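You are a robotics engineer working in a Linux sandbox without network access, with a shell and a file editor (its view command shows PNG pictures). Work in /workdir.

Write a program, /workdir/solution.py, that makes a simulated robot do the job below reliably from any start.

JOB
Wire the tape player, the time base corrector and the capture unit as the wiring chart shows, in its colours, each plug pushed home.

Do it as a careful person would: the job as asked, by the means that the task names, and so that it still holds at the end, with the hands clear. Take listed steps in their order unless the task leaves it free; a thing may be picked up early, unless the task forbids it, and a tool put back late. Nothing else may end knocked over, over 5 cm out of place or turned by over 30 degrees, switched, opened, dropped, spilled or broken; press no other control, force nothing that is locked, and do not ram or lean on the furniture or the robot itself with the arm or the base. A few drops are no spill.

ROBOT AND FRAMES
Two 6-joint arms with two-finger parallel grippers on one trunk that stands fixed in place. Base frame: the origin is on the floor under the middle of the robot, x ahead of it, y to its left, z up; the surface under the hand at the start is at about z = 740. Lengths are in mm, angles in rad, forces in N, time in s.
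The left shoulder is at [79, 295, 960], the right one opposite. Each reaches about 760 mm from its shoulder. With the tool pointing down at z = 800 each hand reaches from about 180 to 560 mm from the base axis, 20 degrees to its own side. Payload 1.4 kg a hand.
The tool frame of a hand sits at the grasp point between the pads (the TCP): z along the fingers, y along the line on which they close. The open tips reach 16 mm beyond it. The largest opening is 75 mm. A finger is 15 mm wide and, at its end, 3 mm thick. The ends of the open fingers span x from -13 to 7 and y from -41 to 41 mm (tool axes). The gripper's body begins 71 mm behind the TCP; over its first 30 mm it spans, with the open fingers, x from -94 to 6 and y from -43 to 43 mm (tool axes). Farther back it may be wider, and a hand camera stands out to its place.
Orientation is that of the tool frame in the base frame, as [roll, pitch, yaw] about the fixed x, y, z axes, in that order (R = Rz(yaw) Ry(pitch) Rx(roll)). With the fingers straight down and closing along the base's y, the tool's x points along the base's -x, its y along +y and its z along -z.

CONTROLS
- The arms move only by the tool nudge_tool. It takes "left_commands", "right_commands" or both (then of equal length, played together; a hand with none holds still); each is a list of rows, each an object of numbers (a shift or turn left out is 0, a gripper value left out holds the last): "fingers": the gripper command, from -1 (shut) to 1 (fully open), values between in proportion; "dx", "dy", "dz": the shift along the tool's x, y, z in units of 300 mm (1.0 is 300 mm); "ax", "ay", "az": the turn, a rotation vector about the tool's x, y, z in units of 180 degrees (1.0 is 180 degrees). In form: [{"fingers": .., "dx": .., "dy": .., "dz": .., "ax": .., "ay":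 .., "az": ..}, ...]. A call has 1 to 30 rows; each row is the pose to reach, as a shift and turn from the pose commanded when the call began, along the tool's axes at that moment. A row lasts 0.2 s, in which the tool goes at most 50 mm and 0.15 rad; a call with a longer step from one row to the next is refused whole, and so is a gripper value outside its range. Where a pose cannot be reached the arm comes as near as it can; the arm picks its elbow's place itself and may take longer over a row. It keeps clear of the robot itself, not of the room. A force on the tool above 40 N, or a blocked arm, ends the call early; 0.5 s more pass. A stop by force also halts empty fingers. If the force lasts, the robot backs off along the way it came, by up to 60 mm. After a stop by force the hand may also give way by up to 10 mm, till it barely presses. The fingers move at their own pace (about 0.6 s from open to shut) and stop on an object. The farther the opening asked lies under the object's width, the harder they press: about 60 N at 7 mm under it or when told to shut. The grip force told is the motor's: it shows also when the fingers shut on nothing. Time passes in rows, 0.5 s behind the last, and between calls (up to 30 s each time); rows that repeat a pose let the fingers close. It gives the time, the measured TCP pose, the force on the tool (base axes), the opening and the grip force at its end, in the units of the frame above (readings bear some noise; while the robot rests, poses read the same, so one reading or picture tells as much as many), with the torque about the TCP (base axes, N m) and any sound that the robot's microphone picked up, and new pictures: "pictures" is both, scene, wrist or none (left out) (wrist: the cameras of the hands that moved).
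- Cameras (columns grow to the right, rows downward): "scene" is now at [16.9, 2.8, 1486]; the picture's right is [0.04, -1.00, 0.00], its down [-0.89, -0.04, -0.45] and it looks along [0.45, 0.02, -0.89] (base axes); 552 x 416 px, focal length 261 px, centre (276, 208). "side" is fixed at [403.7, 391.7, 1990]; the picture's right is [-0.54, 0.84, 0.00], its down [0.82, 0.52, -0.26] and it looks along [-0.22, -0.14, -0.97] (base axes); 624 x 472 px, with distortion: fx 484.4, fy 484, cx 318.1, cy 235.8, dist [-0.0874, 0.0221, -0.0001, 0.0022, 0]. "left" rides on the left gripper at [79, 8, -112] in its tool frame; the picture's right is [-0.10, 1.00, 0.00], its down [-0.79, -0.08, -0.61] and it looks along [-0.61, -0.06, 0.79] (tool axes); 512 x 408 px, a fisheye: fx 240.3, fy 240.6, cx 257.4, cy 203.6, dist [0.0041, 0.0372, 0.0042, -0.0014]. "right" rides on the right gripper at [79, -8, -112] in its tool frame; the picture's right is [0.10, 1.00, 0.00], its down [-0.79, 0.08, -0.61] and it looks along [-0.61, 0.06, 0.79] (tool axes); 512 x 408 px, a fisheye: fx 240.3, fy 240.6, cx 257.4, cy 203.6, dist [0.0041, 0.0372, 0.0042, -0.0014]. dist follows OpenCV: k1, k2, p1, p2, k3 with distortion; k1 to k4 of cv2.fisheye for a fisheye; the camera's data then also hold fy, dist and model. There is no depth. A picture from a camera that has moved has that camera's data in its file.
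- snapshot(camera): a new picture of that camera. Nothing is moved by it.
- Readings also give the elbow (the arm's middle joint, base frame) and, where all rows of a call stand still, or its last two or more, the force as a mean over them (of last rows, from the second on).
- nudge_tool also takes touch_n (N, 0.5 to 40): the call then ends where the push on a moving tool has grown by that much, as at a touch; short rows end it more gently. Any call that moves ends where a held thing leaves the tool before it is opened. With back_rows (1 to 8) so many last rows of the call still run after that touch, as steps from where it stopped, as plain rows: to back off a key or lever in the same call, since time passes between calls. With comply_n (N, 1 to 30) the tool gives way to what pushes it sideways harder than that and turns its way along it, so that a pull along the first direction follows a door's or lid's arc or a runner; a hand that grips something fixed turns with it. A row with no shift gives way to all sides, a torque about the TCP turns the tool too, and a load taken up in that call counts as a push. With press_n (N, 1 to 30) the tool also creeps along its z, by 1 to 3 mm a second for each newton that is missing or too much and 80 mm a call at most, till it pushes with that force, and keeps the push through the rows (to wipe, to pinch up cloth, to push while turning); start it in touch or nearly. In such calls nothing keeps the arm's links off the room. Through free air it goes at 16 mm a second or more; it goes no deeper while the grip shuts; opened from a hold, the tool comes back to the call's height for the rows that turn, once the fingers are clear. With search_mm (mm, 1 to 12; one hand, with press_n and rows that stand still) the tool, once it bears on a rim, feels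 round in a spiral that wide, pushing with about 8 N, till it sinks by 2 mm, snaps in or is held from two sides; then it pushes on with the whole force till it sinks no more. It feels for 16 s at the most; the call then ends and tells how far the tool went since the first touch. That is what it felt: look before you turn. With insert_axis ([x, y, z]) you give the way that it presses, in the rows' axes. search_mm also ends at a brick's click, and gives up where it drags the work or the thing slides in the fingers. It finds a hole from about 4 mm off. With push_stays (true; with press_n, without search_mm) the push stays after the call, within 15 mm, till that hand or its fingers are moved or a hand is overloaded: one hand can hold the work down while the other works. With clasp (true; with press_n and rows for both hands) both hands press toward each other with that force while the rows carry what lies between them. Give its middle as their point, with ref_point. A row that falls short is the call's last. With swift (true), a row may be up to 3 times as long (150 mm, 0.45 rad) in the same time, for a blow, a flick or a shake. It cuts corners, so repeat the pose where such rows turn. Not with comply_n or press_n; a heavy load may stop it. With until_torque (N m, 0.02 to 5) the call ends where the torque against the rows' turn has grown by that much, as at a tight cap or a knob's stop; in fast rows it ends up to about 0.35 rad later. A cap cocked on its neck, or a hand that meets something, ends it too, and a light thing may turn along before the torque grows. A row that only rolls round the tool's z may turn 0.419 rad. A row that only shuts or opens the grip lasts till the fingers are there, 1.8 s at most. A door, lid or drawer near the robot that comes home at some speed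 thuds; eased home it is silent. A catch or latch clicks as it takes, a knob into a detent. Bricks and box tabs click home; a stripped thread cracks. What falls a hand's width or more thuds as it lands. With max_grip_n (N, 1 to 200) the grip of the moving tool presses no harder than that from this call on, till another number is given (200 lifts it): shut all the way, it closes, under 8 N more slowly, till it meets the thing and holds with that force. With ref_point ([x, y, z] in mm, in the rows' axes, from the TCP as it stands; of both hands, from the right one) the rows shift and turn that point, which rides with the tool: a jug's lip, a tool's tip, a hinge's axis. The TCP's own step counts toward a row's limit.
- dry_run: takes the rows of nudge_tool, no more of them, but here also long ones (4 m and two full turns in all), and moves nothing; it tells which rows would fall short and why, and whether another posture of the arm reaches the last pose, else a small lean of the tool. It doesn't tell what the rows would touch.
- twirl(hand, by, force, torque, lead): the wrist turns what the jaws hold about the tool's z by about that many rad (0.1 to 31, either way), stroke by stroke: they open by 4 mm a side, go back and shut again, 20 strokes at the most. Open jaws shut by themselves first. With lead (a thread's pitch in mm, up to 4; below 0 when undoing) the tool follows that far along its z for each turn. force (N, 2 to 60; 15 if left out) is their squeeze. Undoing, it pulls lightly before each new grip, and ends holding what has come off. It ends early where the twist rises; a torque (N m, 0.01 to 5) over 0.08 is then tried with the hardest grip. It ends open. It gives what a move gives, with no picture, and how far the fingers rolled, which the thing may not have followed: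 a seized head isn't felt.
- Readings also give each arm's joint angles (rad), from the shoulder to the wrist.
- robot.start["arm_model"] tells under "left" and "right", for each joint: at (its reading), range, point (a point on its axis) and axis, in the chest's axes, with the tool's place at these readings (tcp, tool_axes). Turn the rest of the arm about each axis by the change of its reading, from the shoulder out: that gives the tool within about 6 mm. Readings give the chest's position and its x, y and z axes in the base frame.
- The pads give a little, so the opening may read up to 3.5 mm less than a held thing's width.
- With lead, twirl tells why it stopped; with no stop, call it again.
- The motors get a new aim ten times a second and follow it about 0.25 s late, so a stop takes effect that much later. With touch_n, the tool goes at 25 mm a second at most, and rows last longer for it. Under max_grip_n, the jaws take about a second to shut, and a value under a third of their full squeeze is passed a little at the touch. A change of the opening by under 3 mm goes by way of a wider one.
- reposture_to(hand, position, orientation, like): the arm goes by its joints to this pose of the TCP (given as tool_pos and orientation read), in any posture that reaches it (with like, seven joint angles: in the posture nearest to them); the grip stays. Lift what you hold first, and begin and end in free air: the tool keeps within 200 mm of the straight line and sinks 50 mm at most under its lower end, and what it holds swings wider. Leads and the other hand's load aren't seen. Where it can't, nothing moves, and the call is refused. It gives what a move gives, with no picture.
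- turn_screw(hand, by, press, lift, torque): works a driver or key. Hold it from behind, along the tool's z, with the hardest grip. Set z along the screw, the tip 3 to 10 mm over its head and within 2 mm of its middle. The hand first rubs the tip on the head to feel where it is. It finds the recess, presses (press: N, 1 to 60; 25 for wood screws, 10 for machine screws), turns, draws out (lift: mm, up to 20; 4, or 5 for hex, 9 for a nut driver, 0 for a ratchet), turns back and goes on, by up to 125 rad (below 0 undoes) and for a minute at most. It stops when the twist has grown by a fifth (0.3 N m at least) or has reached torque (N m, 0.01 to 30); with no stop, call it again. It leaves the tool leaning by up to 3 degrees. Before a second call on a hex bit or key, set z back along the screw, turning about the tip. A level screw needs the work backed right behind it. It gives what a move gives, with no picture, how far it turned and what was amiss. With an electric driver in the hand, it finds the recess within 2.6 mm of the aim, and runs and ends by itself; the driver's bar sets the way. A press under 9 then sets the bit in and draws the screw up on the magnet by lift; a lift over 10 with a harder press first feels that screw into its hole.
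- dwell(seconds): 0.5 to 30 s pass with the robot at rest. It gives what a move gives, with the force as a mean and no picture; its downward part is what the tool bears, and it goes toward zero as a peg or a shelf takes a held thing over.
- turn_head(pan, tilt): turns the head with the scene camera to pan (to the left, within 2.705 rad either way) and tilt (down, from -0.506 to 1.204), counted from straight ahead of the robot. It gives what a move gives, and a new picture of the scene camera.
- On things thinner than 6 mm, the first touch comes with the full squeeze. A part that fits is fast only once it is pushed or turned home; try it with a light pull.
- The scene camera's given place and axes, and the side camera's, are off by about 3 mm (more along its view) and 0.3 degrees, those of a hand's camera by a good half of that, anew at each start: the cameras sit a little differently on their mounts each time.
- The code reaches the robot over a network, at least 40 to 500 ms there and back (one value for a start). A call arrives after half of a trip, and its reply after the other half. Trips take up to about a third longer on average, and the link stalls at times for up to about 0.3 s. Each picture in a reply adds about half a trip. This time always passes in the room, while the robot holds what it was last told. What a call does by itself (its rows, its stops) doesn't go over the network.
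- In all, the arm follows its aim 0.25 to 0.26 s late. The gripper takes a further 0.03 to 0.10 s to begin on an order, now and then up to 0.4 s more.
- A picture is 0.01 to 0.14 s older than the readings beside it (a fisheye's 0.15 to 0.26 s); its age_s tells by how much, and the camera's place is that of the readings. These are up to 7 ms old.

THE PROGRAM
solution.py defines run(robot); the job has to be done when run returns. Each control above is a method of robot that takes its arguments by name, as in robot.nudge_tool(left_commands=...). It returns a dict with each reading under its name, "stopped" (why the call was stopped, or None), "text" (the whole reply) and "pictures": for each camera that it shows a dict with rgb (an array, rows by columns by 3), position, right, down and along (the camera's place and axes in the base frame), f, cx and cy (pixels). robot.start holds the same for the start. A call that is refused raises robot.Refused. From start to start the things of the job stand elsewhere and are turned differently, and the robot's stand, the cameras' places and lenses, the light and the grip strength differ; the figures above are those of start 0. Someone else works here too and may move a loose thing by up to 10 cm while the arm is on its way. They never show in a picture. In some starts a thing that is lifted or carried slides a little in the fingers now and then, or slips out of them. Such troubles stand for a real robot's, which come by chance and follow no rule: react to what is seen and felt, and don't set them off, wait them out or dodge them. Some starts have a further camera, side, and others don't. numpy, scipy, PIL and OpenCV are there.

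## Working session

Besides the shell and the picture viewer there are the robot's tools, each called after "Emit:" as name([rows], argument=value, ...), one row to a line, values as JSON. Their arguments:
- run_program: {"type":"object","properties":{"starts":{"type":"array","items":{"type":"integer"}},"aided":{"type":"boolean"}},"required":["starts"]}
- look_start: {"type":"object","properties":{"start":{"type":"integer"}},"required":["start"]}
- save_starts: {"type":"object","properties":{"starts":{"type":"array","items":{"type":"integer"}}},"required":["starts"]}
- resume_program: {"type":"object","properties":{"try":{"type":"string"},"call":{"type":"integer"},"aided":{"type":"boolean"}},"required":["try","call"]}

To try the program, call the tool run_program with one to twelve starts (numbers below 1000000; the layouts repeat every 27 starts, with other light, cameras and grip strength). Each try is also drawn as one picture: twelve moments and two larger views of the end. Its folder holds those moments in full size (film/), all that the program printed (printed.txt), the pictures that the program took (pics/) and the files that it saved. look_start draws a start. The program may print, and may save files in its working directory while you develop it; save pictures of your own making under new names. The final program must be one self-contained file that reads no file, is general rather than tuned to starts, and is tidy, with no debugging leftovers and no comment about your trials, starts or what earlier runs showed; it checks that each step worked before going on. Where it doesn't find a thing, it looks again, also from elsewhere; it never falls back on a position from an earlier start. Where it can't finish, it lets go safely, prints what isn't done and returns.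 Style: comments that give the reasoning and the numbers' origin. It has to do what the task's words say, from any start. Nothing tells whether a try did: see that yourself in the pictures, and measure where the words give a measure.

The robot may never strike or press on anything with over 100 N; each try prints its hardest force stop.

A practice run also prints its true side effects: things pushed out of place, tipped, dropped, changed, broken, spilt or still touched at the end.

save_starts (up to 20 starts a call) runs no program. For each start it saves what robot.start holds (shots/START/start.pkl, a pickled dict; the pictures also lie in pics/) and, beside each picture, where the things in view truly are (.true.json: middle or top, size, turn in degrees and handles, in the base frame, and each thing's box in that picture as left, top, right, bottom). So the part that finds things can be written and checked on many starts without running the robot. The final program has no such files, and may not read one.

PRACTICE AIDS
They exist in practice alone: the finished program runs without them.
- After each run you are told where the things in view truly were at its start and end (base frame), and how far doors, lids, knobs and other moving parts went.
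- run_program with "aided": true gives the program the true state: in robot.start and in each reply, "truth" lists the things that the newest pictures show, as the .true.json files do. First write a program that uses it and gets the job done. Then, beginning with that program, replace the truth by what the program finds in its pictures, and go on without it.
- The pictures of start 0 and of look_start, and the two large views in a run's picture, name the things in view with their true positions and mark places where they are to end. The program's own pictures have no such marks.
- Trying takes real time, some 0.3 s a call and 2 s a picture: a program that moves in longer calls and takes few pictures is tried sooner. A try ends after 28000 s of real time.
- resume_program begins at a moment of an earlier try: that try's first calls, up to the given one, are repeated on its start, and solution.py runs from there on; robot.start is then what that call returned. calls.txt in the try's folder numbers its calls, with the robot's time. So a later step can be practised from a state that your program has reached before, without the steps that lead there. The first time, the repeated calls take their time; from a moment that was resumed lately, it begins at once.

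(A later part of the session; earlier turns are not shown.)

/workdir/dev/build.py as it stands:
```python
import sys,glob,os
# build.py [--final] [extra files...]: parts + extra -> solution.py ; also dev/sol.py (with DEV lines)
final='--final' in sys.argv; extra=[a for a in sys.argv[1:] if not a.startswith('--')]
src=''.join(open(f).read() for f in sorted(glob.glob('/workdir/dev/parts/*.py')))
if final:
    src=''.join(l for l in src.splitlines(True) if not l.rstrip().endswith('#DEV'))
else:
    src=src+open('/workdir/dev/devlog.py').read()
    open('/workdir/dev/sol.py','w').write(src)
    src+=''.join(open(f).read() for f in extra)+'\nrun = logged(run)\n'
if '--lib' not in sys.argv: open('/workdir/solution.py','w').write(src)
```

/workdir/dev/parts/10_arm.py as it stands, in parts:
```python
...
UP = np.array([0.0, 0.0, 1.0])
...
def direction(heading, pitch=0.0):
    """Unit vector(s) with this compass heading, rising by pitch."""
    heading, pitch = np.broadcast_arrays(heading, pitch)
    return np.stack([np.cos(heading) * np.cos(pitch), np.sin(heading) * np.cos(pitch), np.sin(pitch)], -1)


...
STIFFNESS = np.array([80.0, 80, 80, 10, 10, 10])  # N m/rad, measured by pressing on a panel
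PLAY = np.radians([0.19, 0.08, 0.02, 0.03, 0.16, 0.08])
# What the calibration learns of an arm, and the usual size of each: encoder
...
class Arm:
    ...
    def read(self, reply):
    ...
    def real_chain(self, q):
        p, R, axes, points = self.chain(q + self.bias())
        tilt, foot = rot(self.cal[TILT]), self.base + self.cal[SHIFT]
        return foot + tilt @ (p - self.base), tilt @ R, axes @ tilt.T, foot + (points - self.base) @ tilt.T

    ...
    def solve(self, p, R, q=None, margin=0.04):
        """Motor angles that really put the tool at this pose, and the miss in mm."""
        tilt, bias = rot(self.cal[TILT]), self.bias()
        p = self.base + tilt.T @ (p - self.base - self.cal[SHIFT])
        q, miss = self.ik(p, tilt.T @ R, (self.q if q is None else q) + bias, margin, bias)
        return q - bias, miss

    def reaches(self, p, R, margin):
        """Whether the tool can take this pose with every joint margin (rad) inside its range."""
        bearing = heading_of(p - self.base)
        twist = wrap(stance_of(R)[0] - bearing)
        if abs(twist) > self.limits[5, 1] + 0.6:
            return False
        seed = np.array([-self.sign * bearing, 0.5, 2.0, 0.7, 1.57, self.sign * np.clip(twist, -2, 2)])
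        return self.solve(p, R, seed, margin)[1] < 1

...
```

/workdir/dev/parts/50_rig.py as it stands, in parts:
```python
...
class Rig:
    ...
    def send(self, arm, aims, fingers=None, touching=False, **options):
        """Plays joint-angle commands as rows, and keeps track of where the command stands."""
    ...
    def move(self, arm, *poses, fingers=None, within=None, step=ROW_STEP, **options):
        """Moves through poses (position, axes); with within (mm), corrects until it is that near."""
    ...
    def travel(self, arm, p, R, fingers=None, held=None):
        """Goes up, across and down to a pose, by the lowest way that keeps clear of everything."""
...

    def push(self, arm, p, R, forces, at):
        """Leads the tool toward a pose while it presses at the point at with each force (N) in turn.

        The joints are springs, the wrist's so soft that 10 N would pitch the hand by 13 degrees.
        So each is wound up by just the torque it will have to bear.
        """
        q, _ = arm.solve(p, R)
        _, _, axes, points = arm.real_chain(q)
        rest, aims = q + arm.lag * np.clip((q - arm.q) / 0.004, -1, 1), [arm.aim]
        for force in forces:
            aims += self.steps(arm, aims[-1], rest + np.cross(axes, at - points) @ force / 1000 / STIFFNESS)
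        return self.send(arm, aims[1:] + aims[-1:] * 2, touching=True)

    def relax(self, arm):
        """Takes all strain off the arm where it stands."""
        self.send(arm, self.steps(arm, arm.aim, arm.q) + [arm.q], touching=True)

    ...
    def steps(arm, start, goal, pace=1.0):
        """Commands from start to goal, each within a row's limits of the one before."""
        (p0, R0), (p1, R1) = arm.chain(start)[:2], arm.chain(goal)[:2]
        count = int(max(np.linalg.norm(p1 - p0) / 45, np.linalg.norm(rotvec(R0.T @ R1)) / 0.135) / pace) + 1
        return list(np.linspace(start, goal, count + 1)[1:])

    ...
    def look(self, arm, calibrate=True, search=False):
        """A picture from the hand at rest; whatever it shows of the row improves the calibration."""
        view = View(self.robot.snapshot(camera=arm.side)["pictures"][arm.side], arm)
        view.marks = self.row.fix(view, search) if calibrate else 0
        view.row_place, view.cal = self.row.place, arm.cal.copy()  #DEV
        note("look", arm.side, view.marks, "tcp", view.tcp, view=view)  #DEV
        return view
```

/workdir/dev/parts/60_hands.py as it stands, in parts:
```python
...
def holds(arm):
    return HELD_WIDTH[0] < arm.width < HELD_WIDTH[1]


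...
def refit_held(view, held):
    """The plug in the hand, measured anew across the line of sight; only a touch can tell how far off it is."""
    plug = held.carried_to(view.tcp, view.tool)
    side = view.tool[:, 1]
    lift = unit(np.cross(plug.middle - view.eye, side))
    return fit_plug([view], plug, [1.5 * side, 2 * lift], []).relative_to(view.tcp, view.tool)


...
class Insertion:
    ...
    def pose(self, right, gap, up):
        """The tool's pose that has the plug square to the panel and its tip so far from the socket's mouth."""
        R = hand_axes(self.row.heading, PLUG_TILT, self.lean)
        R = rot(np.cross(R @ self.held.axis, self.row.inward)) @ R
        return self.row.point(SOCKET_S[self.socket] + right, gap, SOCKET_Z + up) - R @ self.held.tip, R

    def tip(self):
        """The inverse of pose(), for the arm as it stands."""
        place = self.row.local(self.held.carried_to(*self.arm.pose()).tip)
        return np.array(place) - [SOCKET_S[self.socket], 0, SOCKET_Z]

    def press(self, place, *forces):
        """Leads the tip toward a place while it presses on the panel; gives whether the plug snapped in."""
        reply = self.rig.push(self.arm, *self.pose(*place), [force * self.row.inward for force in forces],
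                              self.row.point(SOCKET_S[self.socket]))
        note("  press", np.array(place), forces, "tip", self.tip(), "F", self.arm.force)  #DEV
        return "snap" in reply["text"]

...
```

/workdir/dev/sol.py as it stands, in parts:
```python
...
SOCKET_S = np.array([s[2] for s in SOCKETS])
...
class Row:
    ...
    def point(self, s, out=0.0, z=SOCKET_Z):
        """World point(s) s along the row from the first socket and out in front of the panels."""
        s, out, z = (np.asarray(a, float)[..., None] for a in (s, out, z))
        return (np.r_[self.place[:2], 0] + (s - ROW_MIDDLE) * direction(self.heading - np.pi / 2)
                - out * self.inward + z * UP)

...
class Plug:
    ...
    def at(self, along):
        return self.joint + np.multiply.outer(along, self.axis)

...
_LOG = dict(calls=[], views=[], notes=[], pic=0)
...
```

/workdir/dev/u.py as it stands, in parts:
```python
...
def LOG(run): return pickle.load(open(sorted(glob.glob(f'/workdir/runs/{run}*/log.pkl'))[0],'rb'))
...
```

```bash
cd /workdir; ls runs/014_start20; cat > dev/s.sh <<'E'
#!/bin/bash
# s.sh RUN [pattern] : key lines of a run's notes
grep -h "${2:-PLAN\|FAILED\|OUTCOME\|STROKE\|HOME\|TEXT\|rror\|Refused}" /workdir/runs/$1*/notes.txt | grep -v "TEXT stops so far\|heard: snap$\|arm was blocked; the comm" | sed 's/  */ /g; s/ p0.0//g; s/ 747\. \]/]/g' | cut -c1-${3:-150}
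E
chmod +x dev/s.sh; dev/s.sh 014_start20
```

```text
calls.txt
film
film.png
log.pkl
notes.txt
pics
printed.txt
solution.py
[8 22s] PLAN 3 <yellow [354.6 345.9] h96.8 s0.93> left [ 0. 35. 0.] None None
[25 56s] STROKE 3 0 tip [0.81 6.98 4.33] held [ 6.45 -0.11 8.96]
[41 77s] STROKE 3 2.20 tip [1.26 7.38 3.75] held [ 7.13 -0.07 9.39]
[60 102s] STROKE 3 -2.20 tip [-1.52 3.75 7.37] held [ 6.63 -0.13 9.08]
[75 121s] STROKE 3 0 tip [1.19 5.64 5.04] held [ 6.02 -0.46 8.69]
[94 147s] STROKE 3 4.40 tip [2.62 9.08 1.46] held [ 6.48 -0.03 8.98]
[109 166s] STROKE 3 -4.40 tip [-4.05 5.79 4.64] held [ 6.5 -0.44 9. ]
[126 188s] STROKE 3 1 tip [1.76 5.37 4.74] held [ 6.34 -0.25 8.9 ]
[141 207s] STROKE 3 -1 tip [-1.58 6.19 4.62] held [ 6.03 -0.44 8.7 ]
[156 226s] HOME 3 yellow left face -5.54 tip [ 0.25 -13.09 -1.57]
[156 226s] OUTCOME 3 home
[162 236s] PLAN 5 <yellow [382. 235.1] h70.3 s0.85> left [ 0. 35. 0.] None None
[177 265s] STROKE 5 0 tip [1.43 6.58 4.77] held [5.72 0.68 7.58]
[189 281s] OUTCOME 5 partly
[197 300s] PLAN 6 <yellow [ 293.3 -202.] h-67.7 s0.94> right [ 0. 35. 0.] None None
[218 339s] STROKE 6 0 tip [-0.45 5.77 5.38] held [8.78 2.06 7.69]
[239 366s] STROKE 6 2.20 tip [1.67 4.12 6.83] held [8.32 2.35 7.41]
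[258 392s] STROKE 6 -2.20 tip [-1.6 3.97 5.1 ] held [8.44 2.12 7.48]
[276 415s] STROKE 6 0 tip [-0.3 5.69 4.6 ] held [8.38 2.38 7.44]
[295 440s] STROKE 6 4.40 tip [4.51 3.5 7.41] held [8.24 1.77 7.36]
[316 468s] STROKE 6 -4.40 tip [-3.33 5.61 3.58] held [8.64 2. 7.61]
[337 495s] STROKE 6 1 tip [0.66 6.41 5.08] held [8.72 2.58 7.66]
[358 523s] STROKE 6 -1 tip [-0.6 4.86 4.71] held [8.49 2.18 7.52]
[368 536s] OUTCOME 6 missed
[376 552s] PLAN 6 <yellow [ 353.1 -136.2] h-30.4 s0.91> right [ 0. 35. 0.] None None
[390 577s] STROKE 6 0 tip [0.77 6.12 5.03] held [8.46 2.48 8.72]
[406 597s] STROKE 6 2.20 tip [1.57 5.5 4.14] held [7.77 2.29 8.3 ]
[426 623s] STROKE 6 -2.20 tip [-0.9 5.44 3.54] held [7.52 2.43 8.14]
[443 645s] HOME 6 yellow right face -3.72 tip [ 0.46 -12.61 -1.11]
[443 645s] OUTCOME 6 home
[449 655s] PLAN 4 <yellow [ 258.7 -206.9] h-84.6 s0.94> left [ 0. 35. 0.] None None
[475 708s] STROKE 4 0 tip [1.06 5.58 5.17] held [9.69 0.28 8.38]
[493 731s] STROKE 4 2.20 tip [1.31 4. 5.69] held [9.68 0.15 8.37]
[509 751s] HOME 4 yellow left face -3.59 tip [ -3.57 -13.28 -0.23]
[509 751s] OUTCOME 4 home
[521 781s] PLAN 8 <red [ 427.4 -281.] h-113.6 s0.95> right [ 0. -8. 0.] <red [ 352.4 -220.] h-0.0 s0.00> 0.00
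[540 822s] PLAN 8 <red [ 360.8 -219.5] h-40.6 s0.91> right [ 0. 35. 0.] None None
[557 852s] STROKE 8 0 tip [-0.51 5.91 4.13] held [4.59 1.86 6.57]
[574 875s] HOME 8 red right face -2.77 tip [ 0.16 -31.18 0.88]
[574 875s] OUTCOME 8 home
[584 898s] PLAN 1 <red [ 464.2 -294.3] h-110.2 s0.93> right [ 0. 15. 0.] <red [352.4 -80.] h-45.0 s0.00> 0.00
[605 942s] PLAN 1 <red [352.2 -76.4] h-44.2 s0.88> left [ 0. 35. 0.] None None
[623 981s] STROKE 1 0 tip [-0.59 5.91 4.15] held [ 6.53 -0.36 8.06]
[639 1001s] STROKE 1 2.20 tip [2.19 6.66 2.92] held [6.27 0.09 7.9 ]
[653 1019s] STROKE 1 -2.20 tip [-3.76 6.59 3.47] held [ 6.56 -0.44 8.08]
[676 1050s] STROKE 1 0 tip [0.28 5.24 4.8 ] held [ 6.9 -0.14 8.3 ]
[693 1074s] HOME 1 red left face -6.67 tip [ -0.36 -32.83 0.98]
[693 1074s] OUTCOME 1 home
[699 1084s] PLAN 0 <white [289.6 286.6] h82.3 s0.96> left [ 0. 35. 0.] None None
[716 1117s] STROKE 0 0 tip [-0.64 6.84 4.55] held [6.56 0.32 8.11]
[732 1137s] STROKE 0 2.20 tip [2.04 5.33 4.35] held [6.32 0.08 7.96]
[748 1158s] HOME 0 white left face -3.64 tip [ 0.16 -31.78 -0.59]
[748 1158s] OUTCOME 0 home
[754 1169s] PLAN 7 <white [247.7 313.] h60.7 s0.96> left [12. 35. 0.] None None
[775 1209s] STROKE 7 0 tip [0.72 5.19 4.61] held [3.53 0.7 5.52]
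[789 1227s] HOME 7 white left face -0.05 tip [ -1.39 -30.76 4.01]
[789 1227s] OUTCOME 7 home
```

```bash
cd /workdir; dev/s.sh 014_start0 | head -40;  grep -B12 Traceback runs/014_start0/notes.txt | cut -c1-200
```

```text
[8 24s] PLAN 3 <yellow [300.7 245.4] h87.5 s0.85> right [ 0. 35. 0.] None None
[11 44s] TEXT right hand out of reach, approached as far as the arm can: row 12 (row 12: the arm is stretched; short by 3.0 mm and 0.0 rad)
[27 74s] PICK FAILED 28.60
[29 82s] TEXT right hand out of reach, approached as far as the arm can: row 9 (row 9: joint 4 at its end (1 is at the shoulder); short by 5.0 mm and 
[32 90s] PLAN 3 <yellow [310.3 243.1] h66.4 s0.87> left [ 0. 35. 0.] None None
[50 133s] STROKE 3 0 tip [-0.84 4.71 4.72] held [5.92 0.42 8.93]
[69 164s] STROKE 3 2.20 tip [2.08 4.35 5.16] held [5.9 0.25 8.92]
[93 201s] STROKE 3 -2.20 tip [-3.47 7.17 3.21] held [5.73 0.09 8.81]
[110 227s] STROKE 3 0 tip [-0.06 5.56 4.42] held [5.96 0.06 8.96]
[126 251s] HOME 3 yellow left face -3.33 tip [ -0.12 -10.75 -1.93]
[126 251s] OUTCOME 3 home
[132 263s] PLAN 5 <yellow [338.5 229.1] h96.6 s0.84> right [-12. 35. 0.] None None
[136 283s] TEXT right hand out of reach, approached as far as the arm can: row 13 (row 13: the arm is stretched; short by 13.0 mm and 0.035 rad)
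[137 283s] PICK FAILED 28.60
[142 301s] PLAN 5 <yellow [339.6 228.6] h90.2 s0.88> right [-6. 35. 0.] None None
[146 320s] PICK FAILED 28.60
[147 322s] TEXT right hand out of reach, approached as far as the arm can: row 2 (row 2: the arm is stretched; short by 17.0 mm and 0.07 rad)
Refused: row 8 steps farther than a row can; nothing moved
[142 301s] PLAN 5 <yellow [339.6 228.6 747. ] h90.2 p0.0 s0.88> right [-6. 35.  0.] None None
[142 301s]   way 810 False room 15.87 miss 13.13
[143 310s] send left 15 slack [-0.17  1.02 -0.74  0.73 -0.75 -0.81] F [-0.5 -1.7 -1.4] w 74.60 None
[143 310s]   way 810 False room 60.00 miss 0.51
[144 315s] send right 21 slack [ 0.58  0.35 -1.09 -0.68 -1.34 -0.55] F [-0.9 -1.8 -0.7] w 28.60 None
[145 320s] send right 17 slack [ 0.19 -1.51 -0.98 -0.51 -1.22 -0.65] F [ 1.1  0.9 -0.9] w 28.60 None
[146 320s] look right 0 tcp [336.34 216.83 819.44] V23
[146 320s] hover <yellow [339.6 228.6 747. ] h90.2 p0.0 s0.88> [<yellow [318.8 191.8 747. ] h-70.0 p0.0 s0.70>, <white [392.6 264.7 747. ] h102.9 p0.0 s0.61>, <white [380.6 229.6 747. ] h164.3 p0.0 s0
[146 320s] PICK FAILED 28.60
[146 320s]   way 810 False room 31.71 miss 51.20
[147 322s]    TEXT right hand out of reach, approached as far as the arm can: row 2 (row 2: the arm is stretched; short by 17.0 mm and 0.07 rad)
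[147 322s] send right 20 slack [-19.52 -77.39  95.19  -2.98  11.83  23.48] F [ 0.   1.  -0.6] w 28.60 None
[147 322s] Traceback (most recent call last):
```

```bash
cd /workdir; dev/s.sh 014_start20 "STROKE\|land\|press\|HOME\|HELD\|down" 120 | sed 's/^\[[0-9]* [0-9]*s\]//' | head -130
```

```text
 down [-1.29 0.15 1.12]
 HELD [6.91 0. 9.25] [-0.82 0. 0.58] [ 6.26 -0.36 8.84] 12.60
 STROKE 3 0 tip [0.81 6.98 4.33] held [ 6.45 -0.11 8.96]
 land [ 0.59 -0.83 5.54]
 press [ 0. -2.33 4.5 ] (1.5,) tip [ 2.13 -3.68 7.66] F [-3. 0.4 1.3]
 press [ 0. -5.18 4.5 ] (3,) tip [ 1.73 -4.78 6.46] F [-7.1 0.1 0.3]
 press [ 0. -6.28 4.5 ] (4,) tip [ 0.92 -5.25 6.67] F [-8.9 -0.2 1.6]
 press [ 0. -6.25 4.67] (4,) tip [ 1.09 -5.55 6.77] F [-9.3 0.1 1.2]
 press [ 0. -6.55 4.77] (4,) tip [ 1.09 -5.55 6.77] F [-9. 1.8 1.5]
 press [ 1.09 -8.55 6.77] (6,) tip [ 0.74 -5.73 7. ] F [-8.7 1.6 0.1]
 press [ 0.74 -8.73 7. ] (9,) tip [ 0.65 -6.66 7.66] F [-12.9 0.1 1.5]
 press [ 0.65 -9.66 7.66] (12,) tip [ 0.51 -7.62 8.26] F [-15.3 1.2 0.6]
 STROKE 3 2.20 tip [1.26 7.38 3.75] held [ 7.13 -0.07 9.39]
 land [ 4.59 -0.3 5.7 ]
 press [ 2.2 -1.8 4.5] (1.5,) tip [ 4.78 -3.56 7.77] F [-4.1 -0.1 1.1]
 press [ 2.2 -5.06 4.5 ] (3,) tip [ 4.2 -4.3 6.7] F [-6.6 0.4 2.1]
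 press [ 2.2 -5.8 4.5] (4,) tip [ 4.14 -4.72 7.03] F [-8.3 -0.5 1.5]
 press [ 2.2 -5.72 5.03] (4,) tip [ 4.04 -4.61 6.89] F [-8.3 -1.2 1.9]
 press [ 2.2 -5.61 4.89] (4,) tip [ 4.14 -4.71 6.89] F [-9.2 0. 2.6]
 press [ 4.14 -7.71 6.89] (6,) tip [ 4.2 -5.22 6.95] F [-10.4 1.1 1.1]
 press [ 4.2 -8.22 6.95] (9,) tip [ 3.85 -6.48 7.78] F [-13.7 0.4 1.6]
 press [ 3.85 -9.48 7.78] (12,) tip [ 4.04 -6.89 8.22] F [-16.5 0.4 0.4]
 STROKE 3 -2.20 tip [-1.52 3.75 7.37] held [ 6.63 -0.13 9.08]
 land [-2.1 -2.75 6.08]
 press [-2.2 -4.25 4.5 ] (1.5,) tip [-1.59 -4.05 6.67] F [-4.5 -0.3 0.6]
 press [-2.2 -5.55 4.5 ] (3,) tip [-1.8 -4.72 6.96] F [-7.2 -0.1 0.8]
 press [-2.2 -6.22 4.5 ] (4,) tip [-2.01 -5.11 7.03] F [-8.4 1.1 2.4]
 press [-2.2 -6.11 5.03] (4,) tip [-1.87 -5.1 6.69] F [-8.5 1.5 2.8]
 press [-2.2 -6.1 4.69] (4,) tip [-1.8 -5.2 6.69] F [-8.9 0.9 2. ]
 press [-1.8 -8.2 6.69] (6,) tip [-1.92 -5.68 7.02] F [-9.7 0.1 0.8]
 press [-1.92 -8.68 7.02] (9,) tip [-1.88 -6.3 7.79] F [-12.4 0.5 0.4]
 press [-1.88 -9.3 7.79] (12,) tip [-2.1 -7.43 8.36] F [-15.1 -0.1 -1. ]
 STROKE 3 0 tip [1.19 5.64 5.04] held [ 6.02 -0.46 8.69]
 land [-1.89 -1.97 4.44]
 press [ 0. -3.47 4.5 ] (1.5,) tip [ 0.27 -3.91 5.79] F [-4.1 1.5 1.4]
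 press [ 0. -5.41 4.5 ] (3,) tip [-0.39 -4.56 5.91] F [-6.3 0.3 1.1]
 press [ 0. -6.06 4.5 ] (4,) tip [-0.47 -5.19 6.08] F [-9.4 1.2 2. ]
 press [ 0. -6.19 4.08] (4,) tip [-0.44 -5.19 6.08] F [-7.6 1. 1.6]
 press [ 0. -6.19 4.08] (4,) tip [-0.44 -5.19 6.08] F [-7.4 1.7 2.8]
 press [-0.44 -8.19 6.08] (6,) tip [-0.75 -5.71 6.32] F [-10.5 0.3 1.4]
 press [-0.75 -8.71 6.32] (9,) tip [-1.11 -6.53 6.99] F [-12.8 0.7 0.8]
 press [-1.11 -9.53 6.99] (12,) tip [-1.2 -7.66 7.46] F [-15. 0.8 1.8]
 STROKE 3 4.40 tip [2.62 9.08 1.46] held [ 6.48 -0.03 8.98]
 land [ 2.45 -1.88 5.83]
 press [ 4.4 -3.38 4.5 ] (1.5,) tip [ 2.42 -3.73 6.95] F [-3.7 1.5 1.4]
 press [ 4.4 -5.23 4.5 ] (3,) tip [ 2.24 -4.3 7.24] F [-6. 1. 1.6]
 press [ 4.4 -5.8 4.5] (4,) tip [ 2.28 -4.75 7.4 ] F [-7.8 1.5 2.1]
 press [ 4.4 -5.75 5.4 ] (4,) tip [ 2.66 -5.07 7.66] F [-9. 1.5 0.9]
 press [ 4.4 -6.07 5.66] (4,) tip [ 2.56 -4.95 7.5 ] F [-7.5 1.1 0.9]
 press [ 2.56 -7.95 7.5 ] (6,) tip [ 1.69 -5.82 7.48] F [-10.1 -0.3 1.2]
 press [ 1.69 -8.82 7.48] (9,) tip [ 2.62 -6.32 7.9 ] F [-12.3 -0.1 0.5]
 press [ 2.62 -9.32 7.9 ] (12,) tip [ 2.54 -6.95 8.5 ] F [-14.9 0.3 0.2]
 STROKE 3 -4.40 tip [-4.05 5.79 4.64] held [ 6.5 -0.44 9. ]
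 land [-4.43 -3.18 5.56]
 press [-4.4 -4.68 4.5 ] (1.5,) tip [-4.32 -4.12 5.55] F [-5.3 0.8 1. ]
 press [-4.4 -5.62 4.5 ] (3,) tip [-4.37 -4.82 5.46] F [-7.2 1.3 1.9]
 press [-4.4 -6.32 4.5 ] (4,) tip [-4.37 -5.1 5.59] F [-7.6 1.9 2. ]
 press [-4.4 -6.1 3.59] (4,) tip [-4.36 -5.4 5.89] F [-8.9 0.2 2.6]
 press [-4.4 -6.4 3.89] (4,) tip [-4.26 -5.4 5.79] F [-9.4 0.7 1.8]
 press [-4.26 -8.4 5.79] (6,) tip [-4.63 -5.79 6.05] F [-10.3 0.4 1.8]
 press [-4.63 -8.79 6.05] (9,) tip [-5.03 -7.1 6.39] F [-13.1 1. 3.7]
 press [ -5.03 -10.1 6.39] (12,) tip [-5.25 -7.82 7.06] F [-16.4 0.4 1.4]
 press [ -5.25 -10.82 7.06] (15,) tip [-4.98 -8.66 7.76] F [-19.3 -0.2 -0.2]
 press [ -4.98 -11.66 7.76] (18,) tip [-4.48 -4.87 5.53] F [0.1 0.3 0.1]
 STROKE 3 1 tip [1.76 5.37 4.74] held [ 6.34 -0.25 8.9 ]
 land [2.03 0.34 3.23]
 press [ 1. -1.16 4.5 ] (1.5,) tip [-1.69 -3.46 5.63] F [-0.7 0.2 -2. ]
 press [ 1. -4.96 4.5 ] (3,) tip [-0.84 -4.46 5.61] F [-6.4 1.3 1.7]
 press [ 1. -5.96 4.5 ] (4,) tip [-1. -4.98 5.75] F [-6.5 1.5 2. ]
 press [ 1. -5.98 3.75] (4,) tip [-1.1 -4.98 5.65] F [-6.7 0. 2.6]
 press [ 1. -5.98 3.65] (4,) tip [-0.91 -4.87 5.35] F [-6.4 2.1 2.6]
 press [-0.91 -7.87 5.35] (6,) tip [-1.46 -5.8 5.92] F [-11.2 0.2 2.7]
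 press [-1.46 -8.8 5.92] (9,) tip [-1.67 -6.9 6.42] F [-14. -0.2 2.7]
 press [-1.67 -9.9 6.42] (12,) tip [-1.96 -7.42 6.59] F [-16.5 0.8 1.4]
 STROKE 3 -1 tip [-1.58 6.19 4.62] held [ 6.03 -0.44 8.7 ]
 land [-1.06 -3.28 4.9 ]
 press [-1. -4.78 4.5 ] (1.5,) tip [-1.43 -4.26 5.33] F [-4.6 0.6 0.6]
 press [-1. -5.76 4.5 ] (3,) tip [-1.75 -5.04 5.07] F [-8.3 1.3 2.3]
 press [-1. -6.54 4.5 ] (4,) tip [-1.64 -5.54 5.17] F [-8.9 1.6 2.5]
 press [-1. -6.54 3.17] (4,) tip [-1.45 -5.4 3.17] F [-7. 1.1 2.4]
 press [-1. -6.4 1.17] (4,) tip [-1.43 -5.38 2.31] F [-5.8 0.2 3.3]
 press [-1. -6.38 0.31] (4,) tip [-0.45 -6.49 -0.88] F [-3.6 -0.7 0.2]
 press [-1. -7.49 -2.88] (4,) tip [-0.25 -7.62 -1.07] F [-6.5 0. 3.1]
 press [ -0.25 -10.62 -1.07] (6,) tip [-0.71 -9.74 -0.37] F [-9.3 0.1 1.9]
 press [ -0.71 -12.74 -0.37] (6,) tip [-0.68 -9.85 -0.45] F [-10.9 0.6 2.2]
 press [ -0.68 -12.85 -0.45] (9,) tip [ -0.55 -10.89 0.32] F [-10.9 0.2 0.9]
 press [ -0.55 -13.89 0.32] (12,) tip [ -0.67 -12.62 0.39] F [-15.1 0.8 1. ]
 press [ -0.67 -15.62 0.39] (12,) tip [ -0.68 -16.57 0.67] F [-13.7 0.3 -0.2]
 HOME 3 yellow left face -5.54 tip [ 0.25 -13.09 -1.57]
 down [-0.99 -0.41 0.03]
 HELD [6.51 0. 8.08] [-0.82 -0. 0.57] [5.79 0.12 7.62] 12.40
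 STROKE 5 0 tip [1.43 6.58 4.77] held [5.72 0.68 7.58]
 land [ 1.3 -1.62 4.82]
 press [ 0. -3.12 4.5 ] (1.5,) tip [ 0.08 -3.28 5.89] F [-1.8 -0.1 0.4]
 press [ 0. -4.78 4.5 ] (3,) tip [-0.19 -3.67 5.42] F [-5.7 2. 0. ]
 press [ 0. -5.17 4.5 ] (4,) tip [-0.28 -4.28 5.47] F [-8.2 2.7 0.4]
 press [ 0. -5.28 3.47] (4,) tip [-0.28 -4.48 5.37] F [-9.4 4.7 2.1]
 press [ 0. -5.48 3.37] (4,) tip [-0. -4.63 5.4 ] F [-8.6 3.4 2.6]
 press [-0. -7.63 5.4 ] (6,) tip [-0.43 -5. 5.47] F [-10.3 2.9 1.5]
 press [-0.43 -8. 5.47] (9,) tip [-0.57 -6.31 6.54] F [-11.3 2. 0.8]
 press [-0.57 -9.31 6.54] (12,) tip [-1.02 -7.44 6.91] F [-16.9 3.4 1.2]
 press [ -1.02 -10.44 6.91] (15,) tip [-1.54 -8.25 7.09] F [-21. 3.3 1.5]
 press [ -1.54 -11.25 7.09] (18,) tip [-1.92 -9.27 7.46] F [-23.5 4. 2.1]
 press [ -1.92 -12.27 7.46] (21,) tip [ -2.29 -10.37 8.07] F [-25.8 4.5 1.5]
 down [0.99 1.54 0.9 ]
 HELD [8.46 0. 7.49] [-0.81 -0. 0.58] [8.34 0.9 7.42] 12.60
 STROKE 6 0 tip [-0.45 5.77 5.38] held [8.78 2.06 7.69]
 land [-0.64 -1.52 5.18]
 press [ 0. -3.02 4.5 ] (1.5,) tip [-1.1 -4.36 6.76] F [-4.4 -1. 0.4]
 press [ 0. -5.86 4.5 ] (3,) tip [-0.71 -4.73 6.57] F [-5.7 -1.9 0.7]
 press [ 0. -6.23 4.5 ] (4,) tip [-0.89 -5.63 7.03] F [-7.8 -0.7 1.7]
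 press [ 0. -6.63 5.03] (4,) tip [-0.69 -5.63 6.93] F [-8.3 -2.5 2.5]
 press [ 0. -6.63 4.93] (4,) tip [-0.72 -5.62 6.85] F [-8.4 -0.9 1.5]
 press [-0.72 -8.62 6.85] (6,) tip [-0.56 -6.08 7.15] F [-8.4 -1.6 0.7]
 press [-0.56 -9.08 7.15] (9,) tip [-0.3 -7.22 7.87] F [-12. -0.4 0.3]
 press [ -0.3 -10.22 7.87] (12,) tip [-0.03 -8.23 8.04] F [-16.7 -2.3 0.3]
 press [ -0.03 -11.23 8.04] (15,) tip [ 0.25 -9.15 8.72] F [-18.9 -1.4 1.1]
 press [ 0.25 -12.15 8.72] (18,) tip [ 2.05 -6.29 6.3 ] F [-0.4 0.7 -0.7]
 STROKE 6 2.20 tip [1.67 4.12 6.83] held [8.32 2.35 7.41]
 land [ 1.17 -4.21 7.02]
 press [ 2.2 -5.71 4.5 ] (1.5,) tip [ 1.86 -4.96 6.4 ] F [-5.9 -1.3 0.8]
 press [ 2.2 -6.46 4.5 ] (3,) tip [ 2.16 -5.45 6.54] F [-8.7 -0.7 1.1]
 press [ 2.2 -6.95 4.5 ] (4,) tip [ 1.96 -6.16 7.11] F [-7.8 -0.6 2. ]
 press [ 2.2 -7.16 5.11] (4,) tip [ 1.96 -6.06 7.01] F [-8.6 -0.8 1.4]
 press [ 2.2 -7.06 5.01] (4,) tip [ 1.89 -6.04 6.93] F [-8.5 -0.3 1.5]
 press [ 1.89 -9.04 6.93] (6,) tip [ 2.24 -6.56 7.31] F [-9.3 -0.7 0.6]
 press [ 2.24 -9.56 7.31] (9,) tip [ 2.66 -7.46 7.64] F [-12.4 -1.9 0.2]
 press [ 2.66 -10.46 7.64] (12,) tip [ 2.67 -8.38 8.22] F [-16.8 -1.4 1.3]
 STROKE 6 -2.20 tip [-1.6 3.97 5.1 ] held [8.44 2.12 7.48]
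 land [-2.75 -1.52 4.89]
```

```bash
cd /workdir/dev
python - <<'E'
p='/workdir/dev/parts/50_rig.py'; s=open(p).read()
a=s.index('    def push(self'); b=s.index('    def relax(')
s=s[:a]+'''    def push(self, arm, stages, at):
        """Leads the tool through stages (position, axes, force in N) while it bears on something at the point at.

        The joints are springs, the wrist's so soft that 10 N would pitch the hand by 13 degrees.
        So each is wound up by just the torque it will have to bear, and by its friction.
        """
        q, way, aims = arm.q, np.zeros(6), [arm.aim]
        for p, R, force in stages:
            last, q = q, arm.solve(p, R, q)[0]
            if np.abs(q - last).max() > 5e-4:
                way = np.clip((q - last) / (0.3 * np.abs(q - last).max()), -1, 1)
            _, _, axes, points = arm.real_chain(q)
            torque = np.cross(axes, at - points) @ force / 1000
            aims += self.steps(arm, aims[-1], q + arm.lag * way + torque / STIFFNESS)
        return self.send(arm, (aims[1:] + aims[-1:] * 2)[:30], touching=True)

'''+s[b:]
open(p,'w').write(s)
p='/workdir/dev/parts/60_hands.py'; s=open(p).read()
s=s.replace('''        reply = self.rig.push(self.arm, *self.pose(*place), [force * self.row.inward for force in forces],
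                              self.row.point(SOCKET_S[self.socket]))''','''        stages = [(*self.pose(*place), force * self.row.inward) for force in forces]
        reply = self.rig.push(self.arm, stages, self.row.point(SOCKET_S[self.socket]))''')
open(p,'w').write(s)
p='/workdir/dev/parts/10_arm.py'; s=open(p).read()
s=s.replace('''        return self.solve(p, R, seed, margin)[1] < 1''','''        q, miss = self.solve(p, R, seed, margin)
        return miss < 1 and q[2] < STRETCHED - margin''')
s=s.replace('''PLAY = np''','''STRETCHED = 2.6  # beyond this angle the elbow is nearly straight, and small errors grow large
PLAY = np''')
open(p,'w').write(s)
E
python - <<'E'
from u import *
for r in ('014_start0','014_start20'):
    L=LOG(r)
    for v in L['views']:
        c=[x for x in L['calls'][:v['call']] if 'left_joint angles' in x[2]][-1][2]; q=np.array(c[v['side']+'_joint angles'])
        if q[3]>2.3 or abs(q[4])>1.3: print(r,v['n'],v['side'],v['tcp'].round(),q[[0,1,3,4,5,6]])
E
cat > x8.py <<'E'
class Ex(Insertion):
    def true(s): 
        F=-s.arm.force@s.row.inward; return s.tip()+[0,.3*F,-.18*F]
    def scrub(s,c,N,T,r):
        I=s.row.inward; Y=direction(s.row.heading-np.pi/2); g=s.tip()[1]; st=[]
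        for k in range(26):
            f=k*np.pi/4; a=min(1,(k+2)/22)
            st.append((*s.pose(c[0]+r*a*np.cos(f),g-.3*N*0,c[1]+.18*N+r*a*np.sin(f)),N*I+T*(.5+.5*a)*(-np.sin(f)*Y+np.cos(f)*UP)))
        s.rig.push(s.arm,st,s.row.point(SOCKET_S[s.socket]))
    def run(s):
        rig,arm=s.rig,s.arm; rng=np.random.default_rng(int(arm.q[0]*1e4)%1000)
        rig.travel(arm,*s.pose(0,40,12),held=s.held); s.held=refit_held(rig.look(arm),s.held)
        V=[(4,0,0),(2,.8,3),(4,1.6,3),(4,2.8,3),(2,1.8,3),(6,3.2,3)]
        for k in range(42):
            if not holds(arm): break
            N,T,r=V[k%6]; f=rng.uniform(0,6.3); d=4.5*rng.uniform(0,1)**.7; c=(d*np.cos(f),d*np.sin(f))
            rig.move(arm,s.pose(c[0],10,c[1])); 
            if k%2==0: rig.look(arm)
            rig.move(arm,s.pose(c[0],3,c[1]),within=2)
            rig.move(arm,s.pose(c[0],-3.5,c[1]),touching=True); land=s.tip()
            t=s.tip(); s.press((t[0],t[1]-.6,t[2]),1,2); l2=s.true(); F2=arm.force
            if T: s.scrub(c,N,T,r)
            sc=s.true(); Fs=arm.force
            for F in ((4,6),(8,),(8,)):
                t=s.tip(); snap=s.press((t[0],t[1]-2,t[2]),*F)
                if snap or s.true()[1]<-7: break
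            end=s.true(); _LOG.setdefault('trials',[]).append(dict(v=k%6,c=c,land=land,l2=l2,sc=sc,end=end,F2=F2,Fs=Fs,Fe=arm.force,snap=snap))
            rig.relax(arm)
            for F in (0,-1,-2,-3,-4,-5,-6,-8,-10,-12,-14):
                t=s.tip(); s.press((t[0],t[1]+6,t[2]),F)
                if s.tip()[1]>0: break
        raise SystemExit
Insertion=Ex
E
python build.py x8.py
```

```text
014_start0 6 left [314. 245. 850.] [0.46 0.02 2.35 0.72 2.19 1.56]
014_start0 7 left [310. 245. 782.] [0.47 0.24 2.46 0.43 2.19 1.61]
014_start0 8 left [314. 243. 756.] [0.46 0.34 2.48 0.29 2.19 1.6 ]
014_start0 9 left [362. 155. 797.] [ 0.57  0.18  2.5  -0.13  1.9   0.45]
014_start0 10 left [383. 147. 792.] [ 0.54  0.26  2.43 -0.16  1.87  0.41]
014_start0 11 left [394. 153. 790.] [ 0.51  0.29  2.4  -0.16  1.86  0.4 ]
014_start0 12 left [379. 150. 787.] [ 0.54  0.27  2.44 -0.16  1.86  0.41]
014_start0 13 left [394. 150. 791.] [ 0.52  0.29  2.4  -0.16  1.86  0.4 ]
014_start0 14 left [381. 153. 788.] [ 0.53  0.26  2.44 -0.17  1.86  0.41]
014_start0 15 left [391. 156. 789.] [ 0.51  0.28  2.41 -0.17  1.85  0.39]
014_start0 16 left [382. 153. 789.] [ 0.53  0.26  2.44 -0.17  1.86  0.41]
014_start0 17 left [393. 152. 790.] [ 0.51  0.29  2.4  -0.17  1.86  0.39]
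014_start0 18 left [409. 153. 784.] [ 0.48  0.35  2.34 -0.16  1.83  0.37]
014_start20 6 left [403. 162. 800.] [ 0.46  0.32  2.33 -0.09  1.84  0.41]
014_start20 35 right [ 294. -207.  782.] [0.62 0.36 2.33 0.63 2.14 1.81]
014_start20 36 right [ 294. -207.  757.] [0.6  0.45 2.34 0.54 2.13 1.81]
014_start20 54 right [ 353. -142.  784.] [ 0.59  0.31  2.42 -0.09  1.87  0.46]
014_start20 88 right [ 362. -220.  783.] [0.43 0.33 2.35 0.19 2.09 1.02]
014_start20 89 right [ 363. -221.  754.] [0.42 0.44 2.36 0.09 2.09 1.02]
014_start20 90 right [ 383. -223.  794.] [ 0.28  0.25  2.46 -0.12  1.72  0.2 ]
014_start20 91 right [ 411. -221.  790.] [ 0.26  0.33  2.36 -0.13  1.69  0.18]
014_start20 92 right [ 419. -222.  787.] [ 0.24  0.37  2.33 -0.13  1.68  0.16]
014_start20 106 left [379. 266. 791.] [ 0.12  0.2   2.54 -0.2   1.64  0.13]
014_start20 107 left [408. 267. 787.] [ 0.1   0.29  2.44 -0.21  1.64  0.11]
014_start20 108 left [420. 268. 789.] [ 0.1   0.32  2.4  -0.19  1.63  0.11]
014_start20 109 left [412. 267. 791.] [ 0.1   0.28  2.44 -0.22  1.63  0.12]
014_start20 110 left [419. 265. 788.] [ 0.11  0.32  2.4  -0.19  1.64  0.12]
014_start20 111 left [410. 268. 790.] [ 0.1   0.28  2.44 -0.2   1.63  0.11]
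014_start20 112 left [419. 271. 789.] [ 0.09  0.31  2.4  -0.19  1.63  0.1 ]
014_start20 113 left [412. 268. 789.] [ 0.1   0.29  2.44 -0.22  1.64  0.12]
014_start20 114 left [421. 267. 791.] [ 0.1   0.31  2.39 -0.18  1.63  0.11]
014_start20 118 left [291. 289. 852.] [0.3  0.04 2.33 0.89 2.17 1.8 ]
014_start20 119 left [290. 288. 781.] [0.31 0.23 2.49 0.5  2.18 1.76]
014_start20 120 left [295. 287. 754.] [0.3  0.34 2.51 0.34 2.18 1.71]
014_start20 121 left [385. 318. 798.] [-0.07  0.18  2.53 -0.18  1.54 -0.03]
014_start20 122 left [413. 319. 791.] [-0.07  0.28  2.44 -0.2   1.53 -0.03]
014_start20 123 left [419. 318. 790.] [-0.07  0.31  2.4  -0.18  1.53 -0.03]
014_start20 124 left [411. 317. 789.] [-0.06  0.29  2.44 -0.21  1.54 -0.02]
014_start20 125 left [421. 316. 789.] [-0.06  0.31  2.4  -0.19  1.54 -0.02]
014_start20 129 left [247. 312. 849.] [ 0.25 -0.24  2.58  0.77  2.19  1.53]
014_start20 130 left [248. 311. 780.] [0.26 0.04 2.73 0.35 2.19 1.54]
014_start20 131 left [251. 311. 754.] [0.25 0.18 2.76 0.15 2.19 1.53]
```

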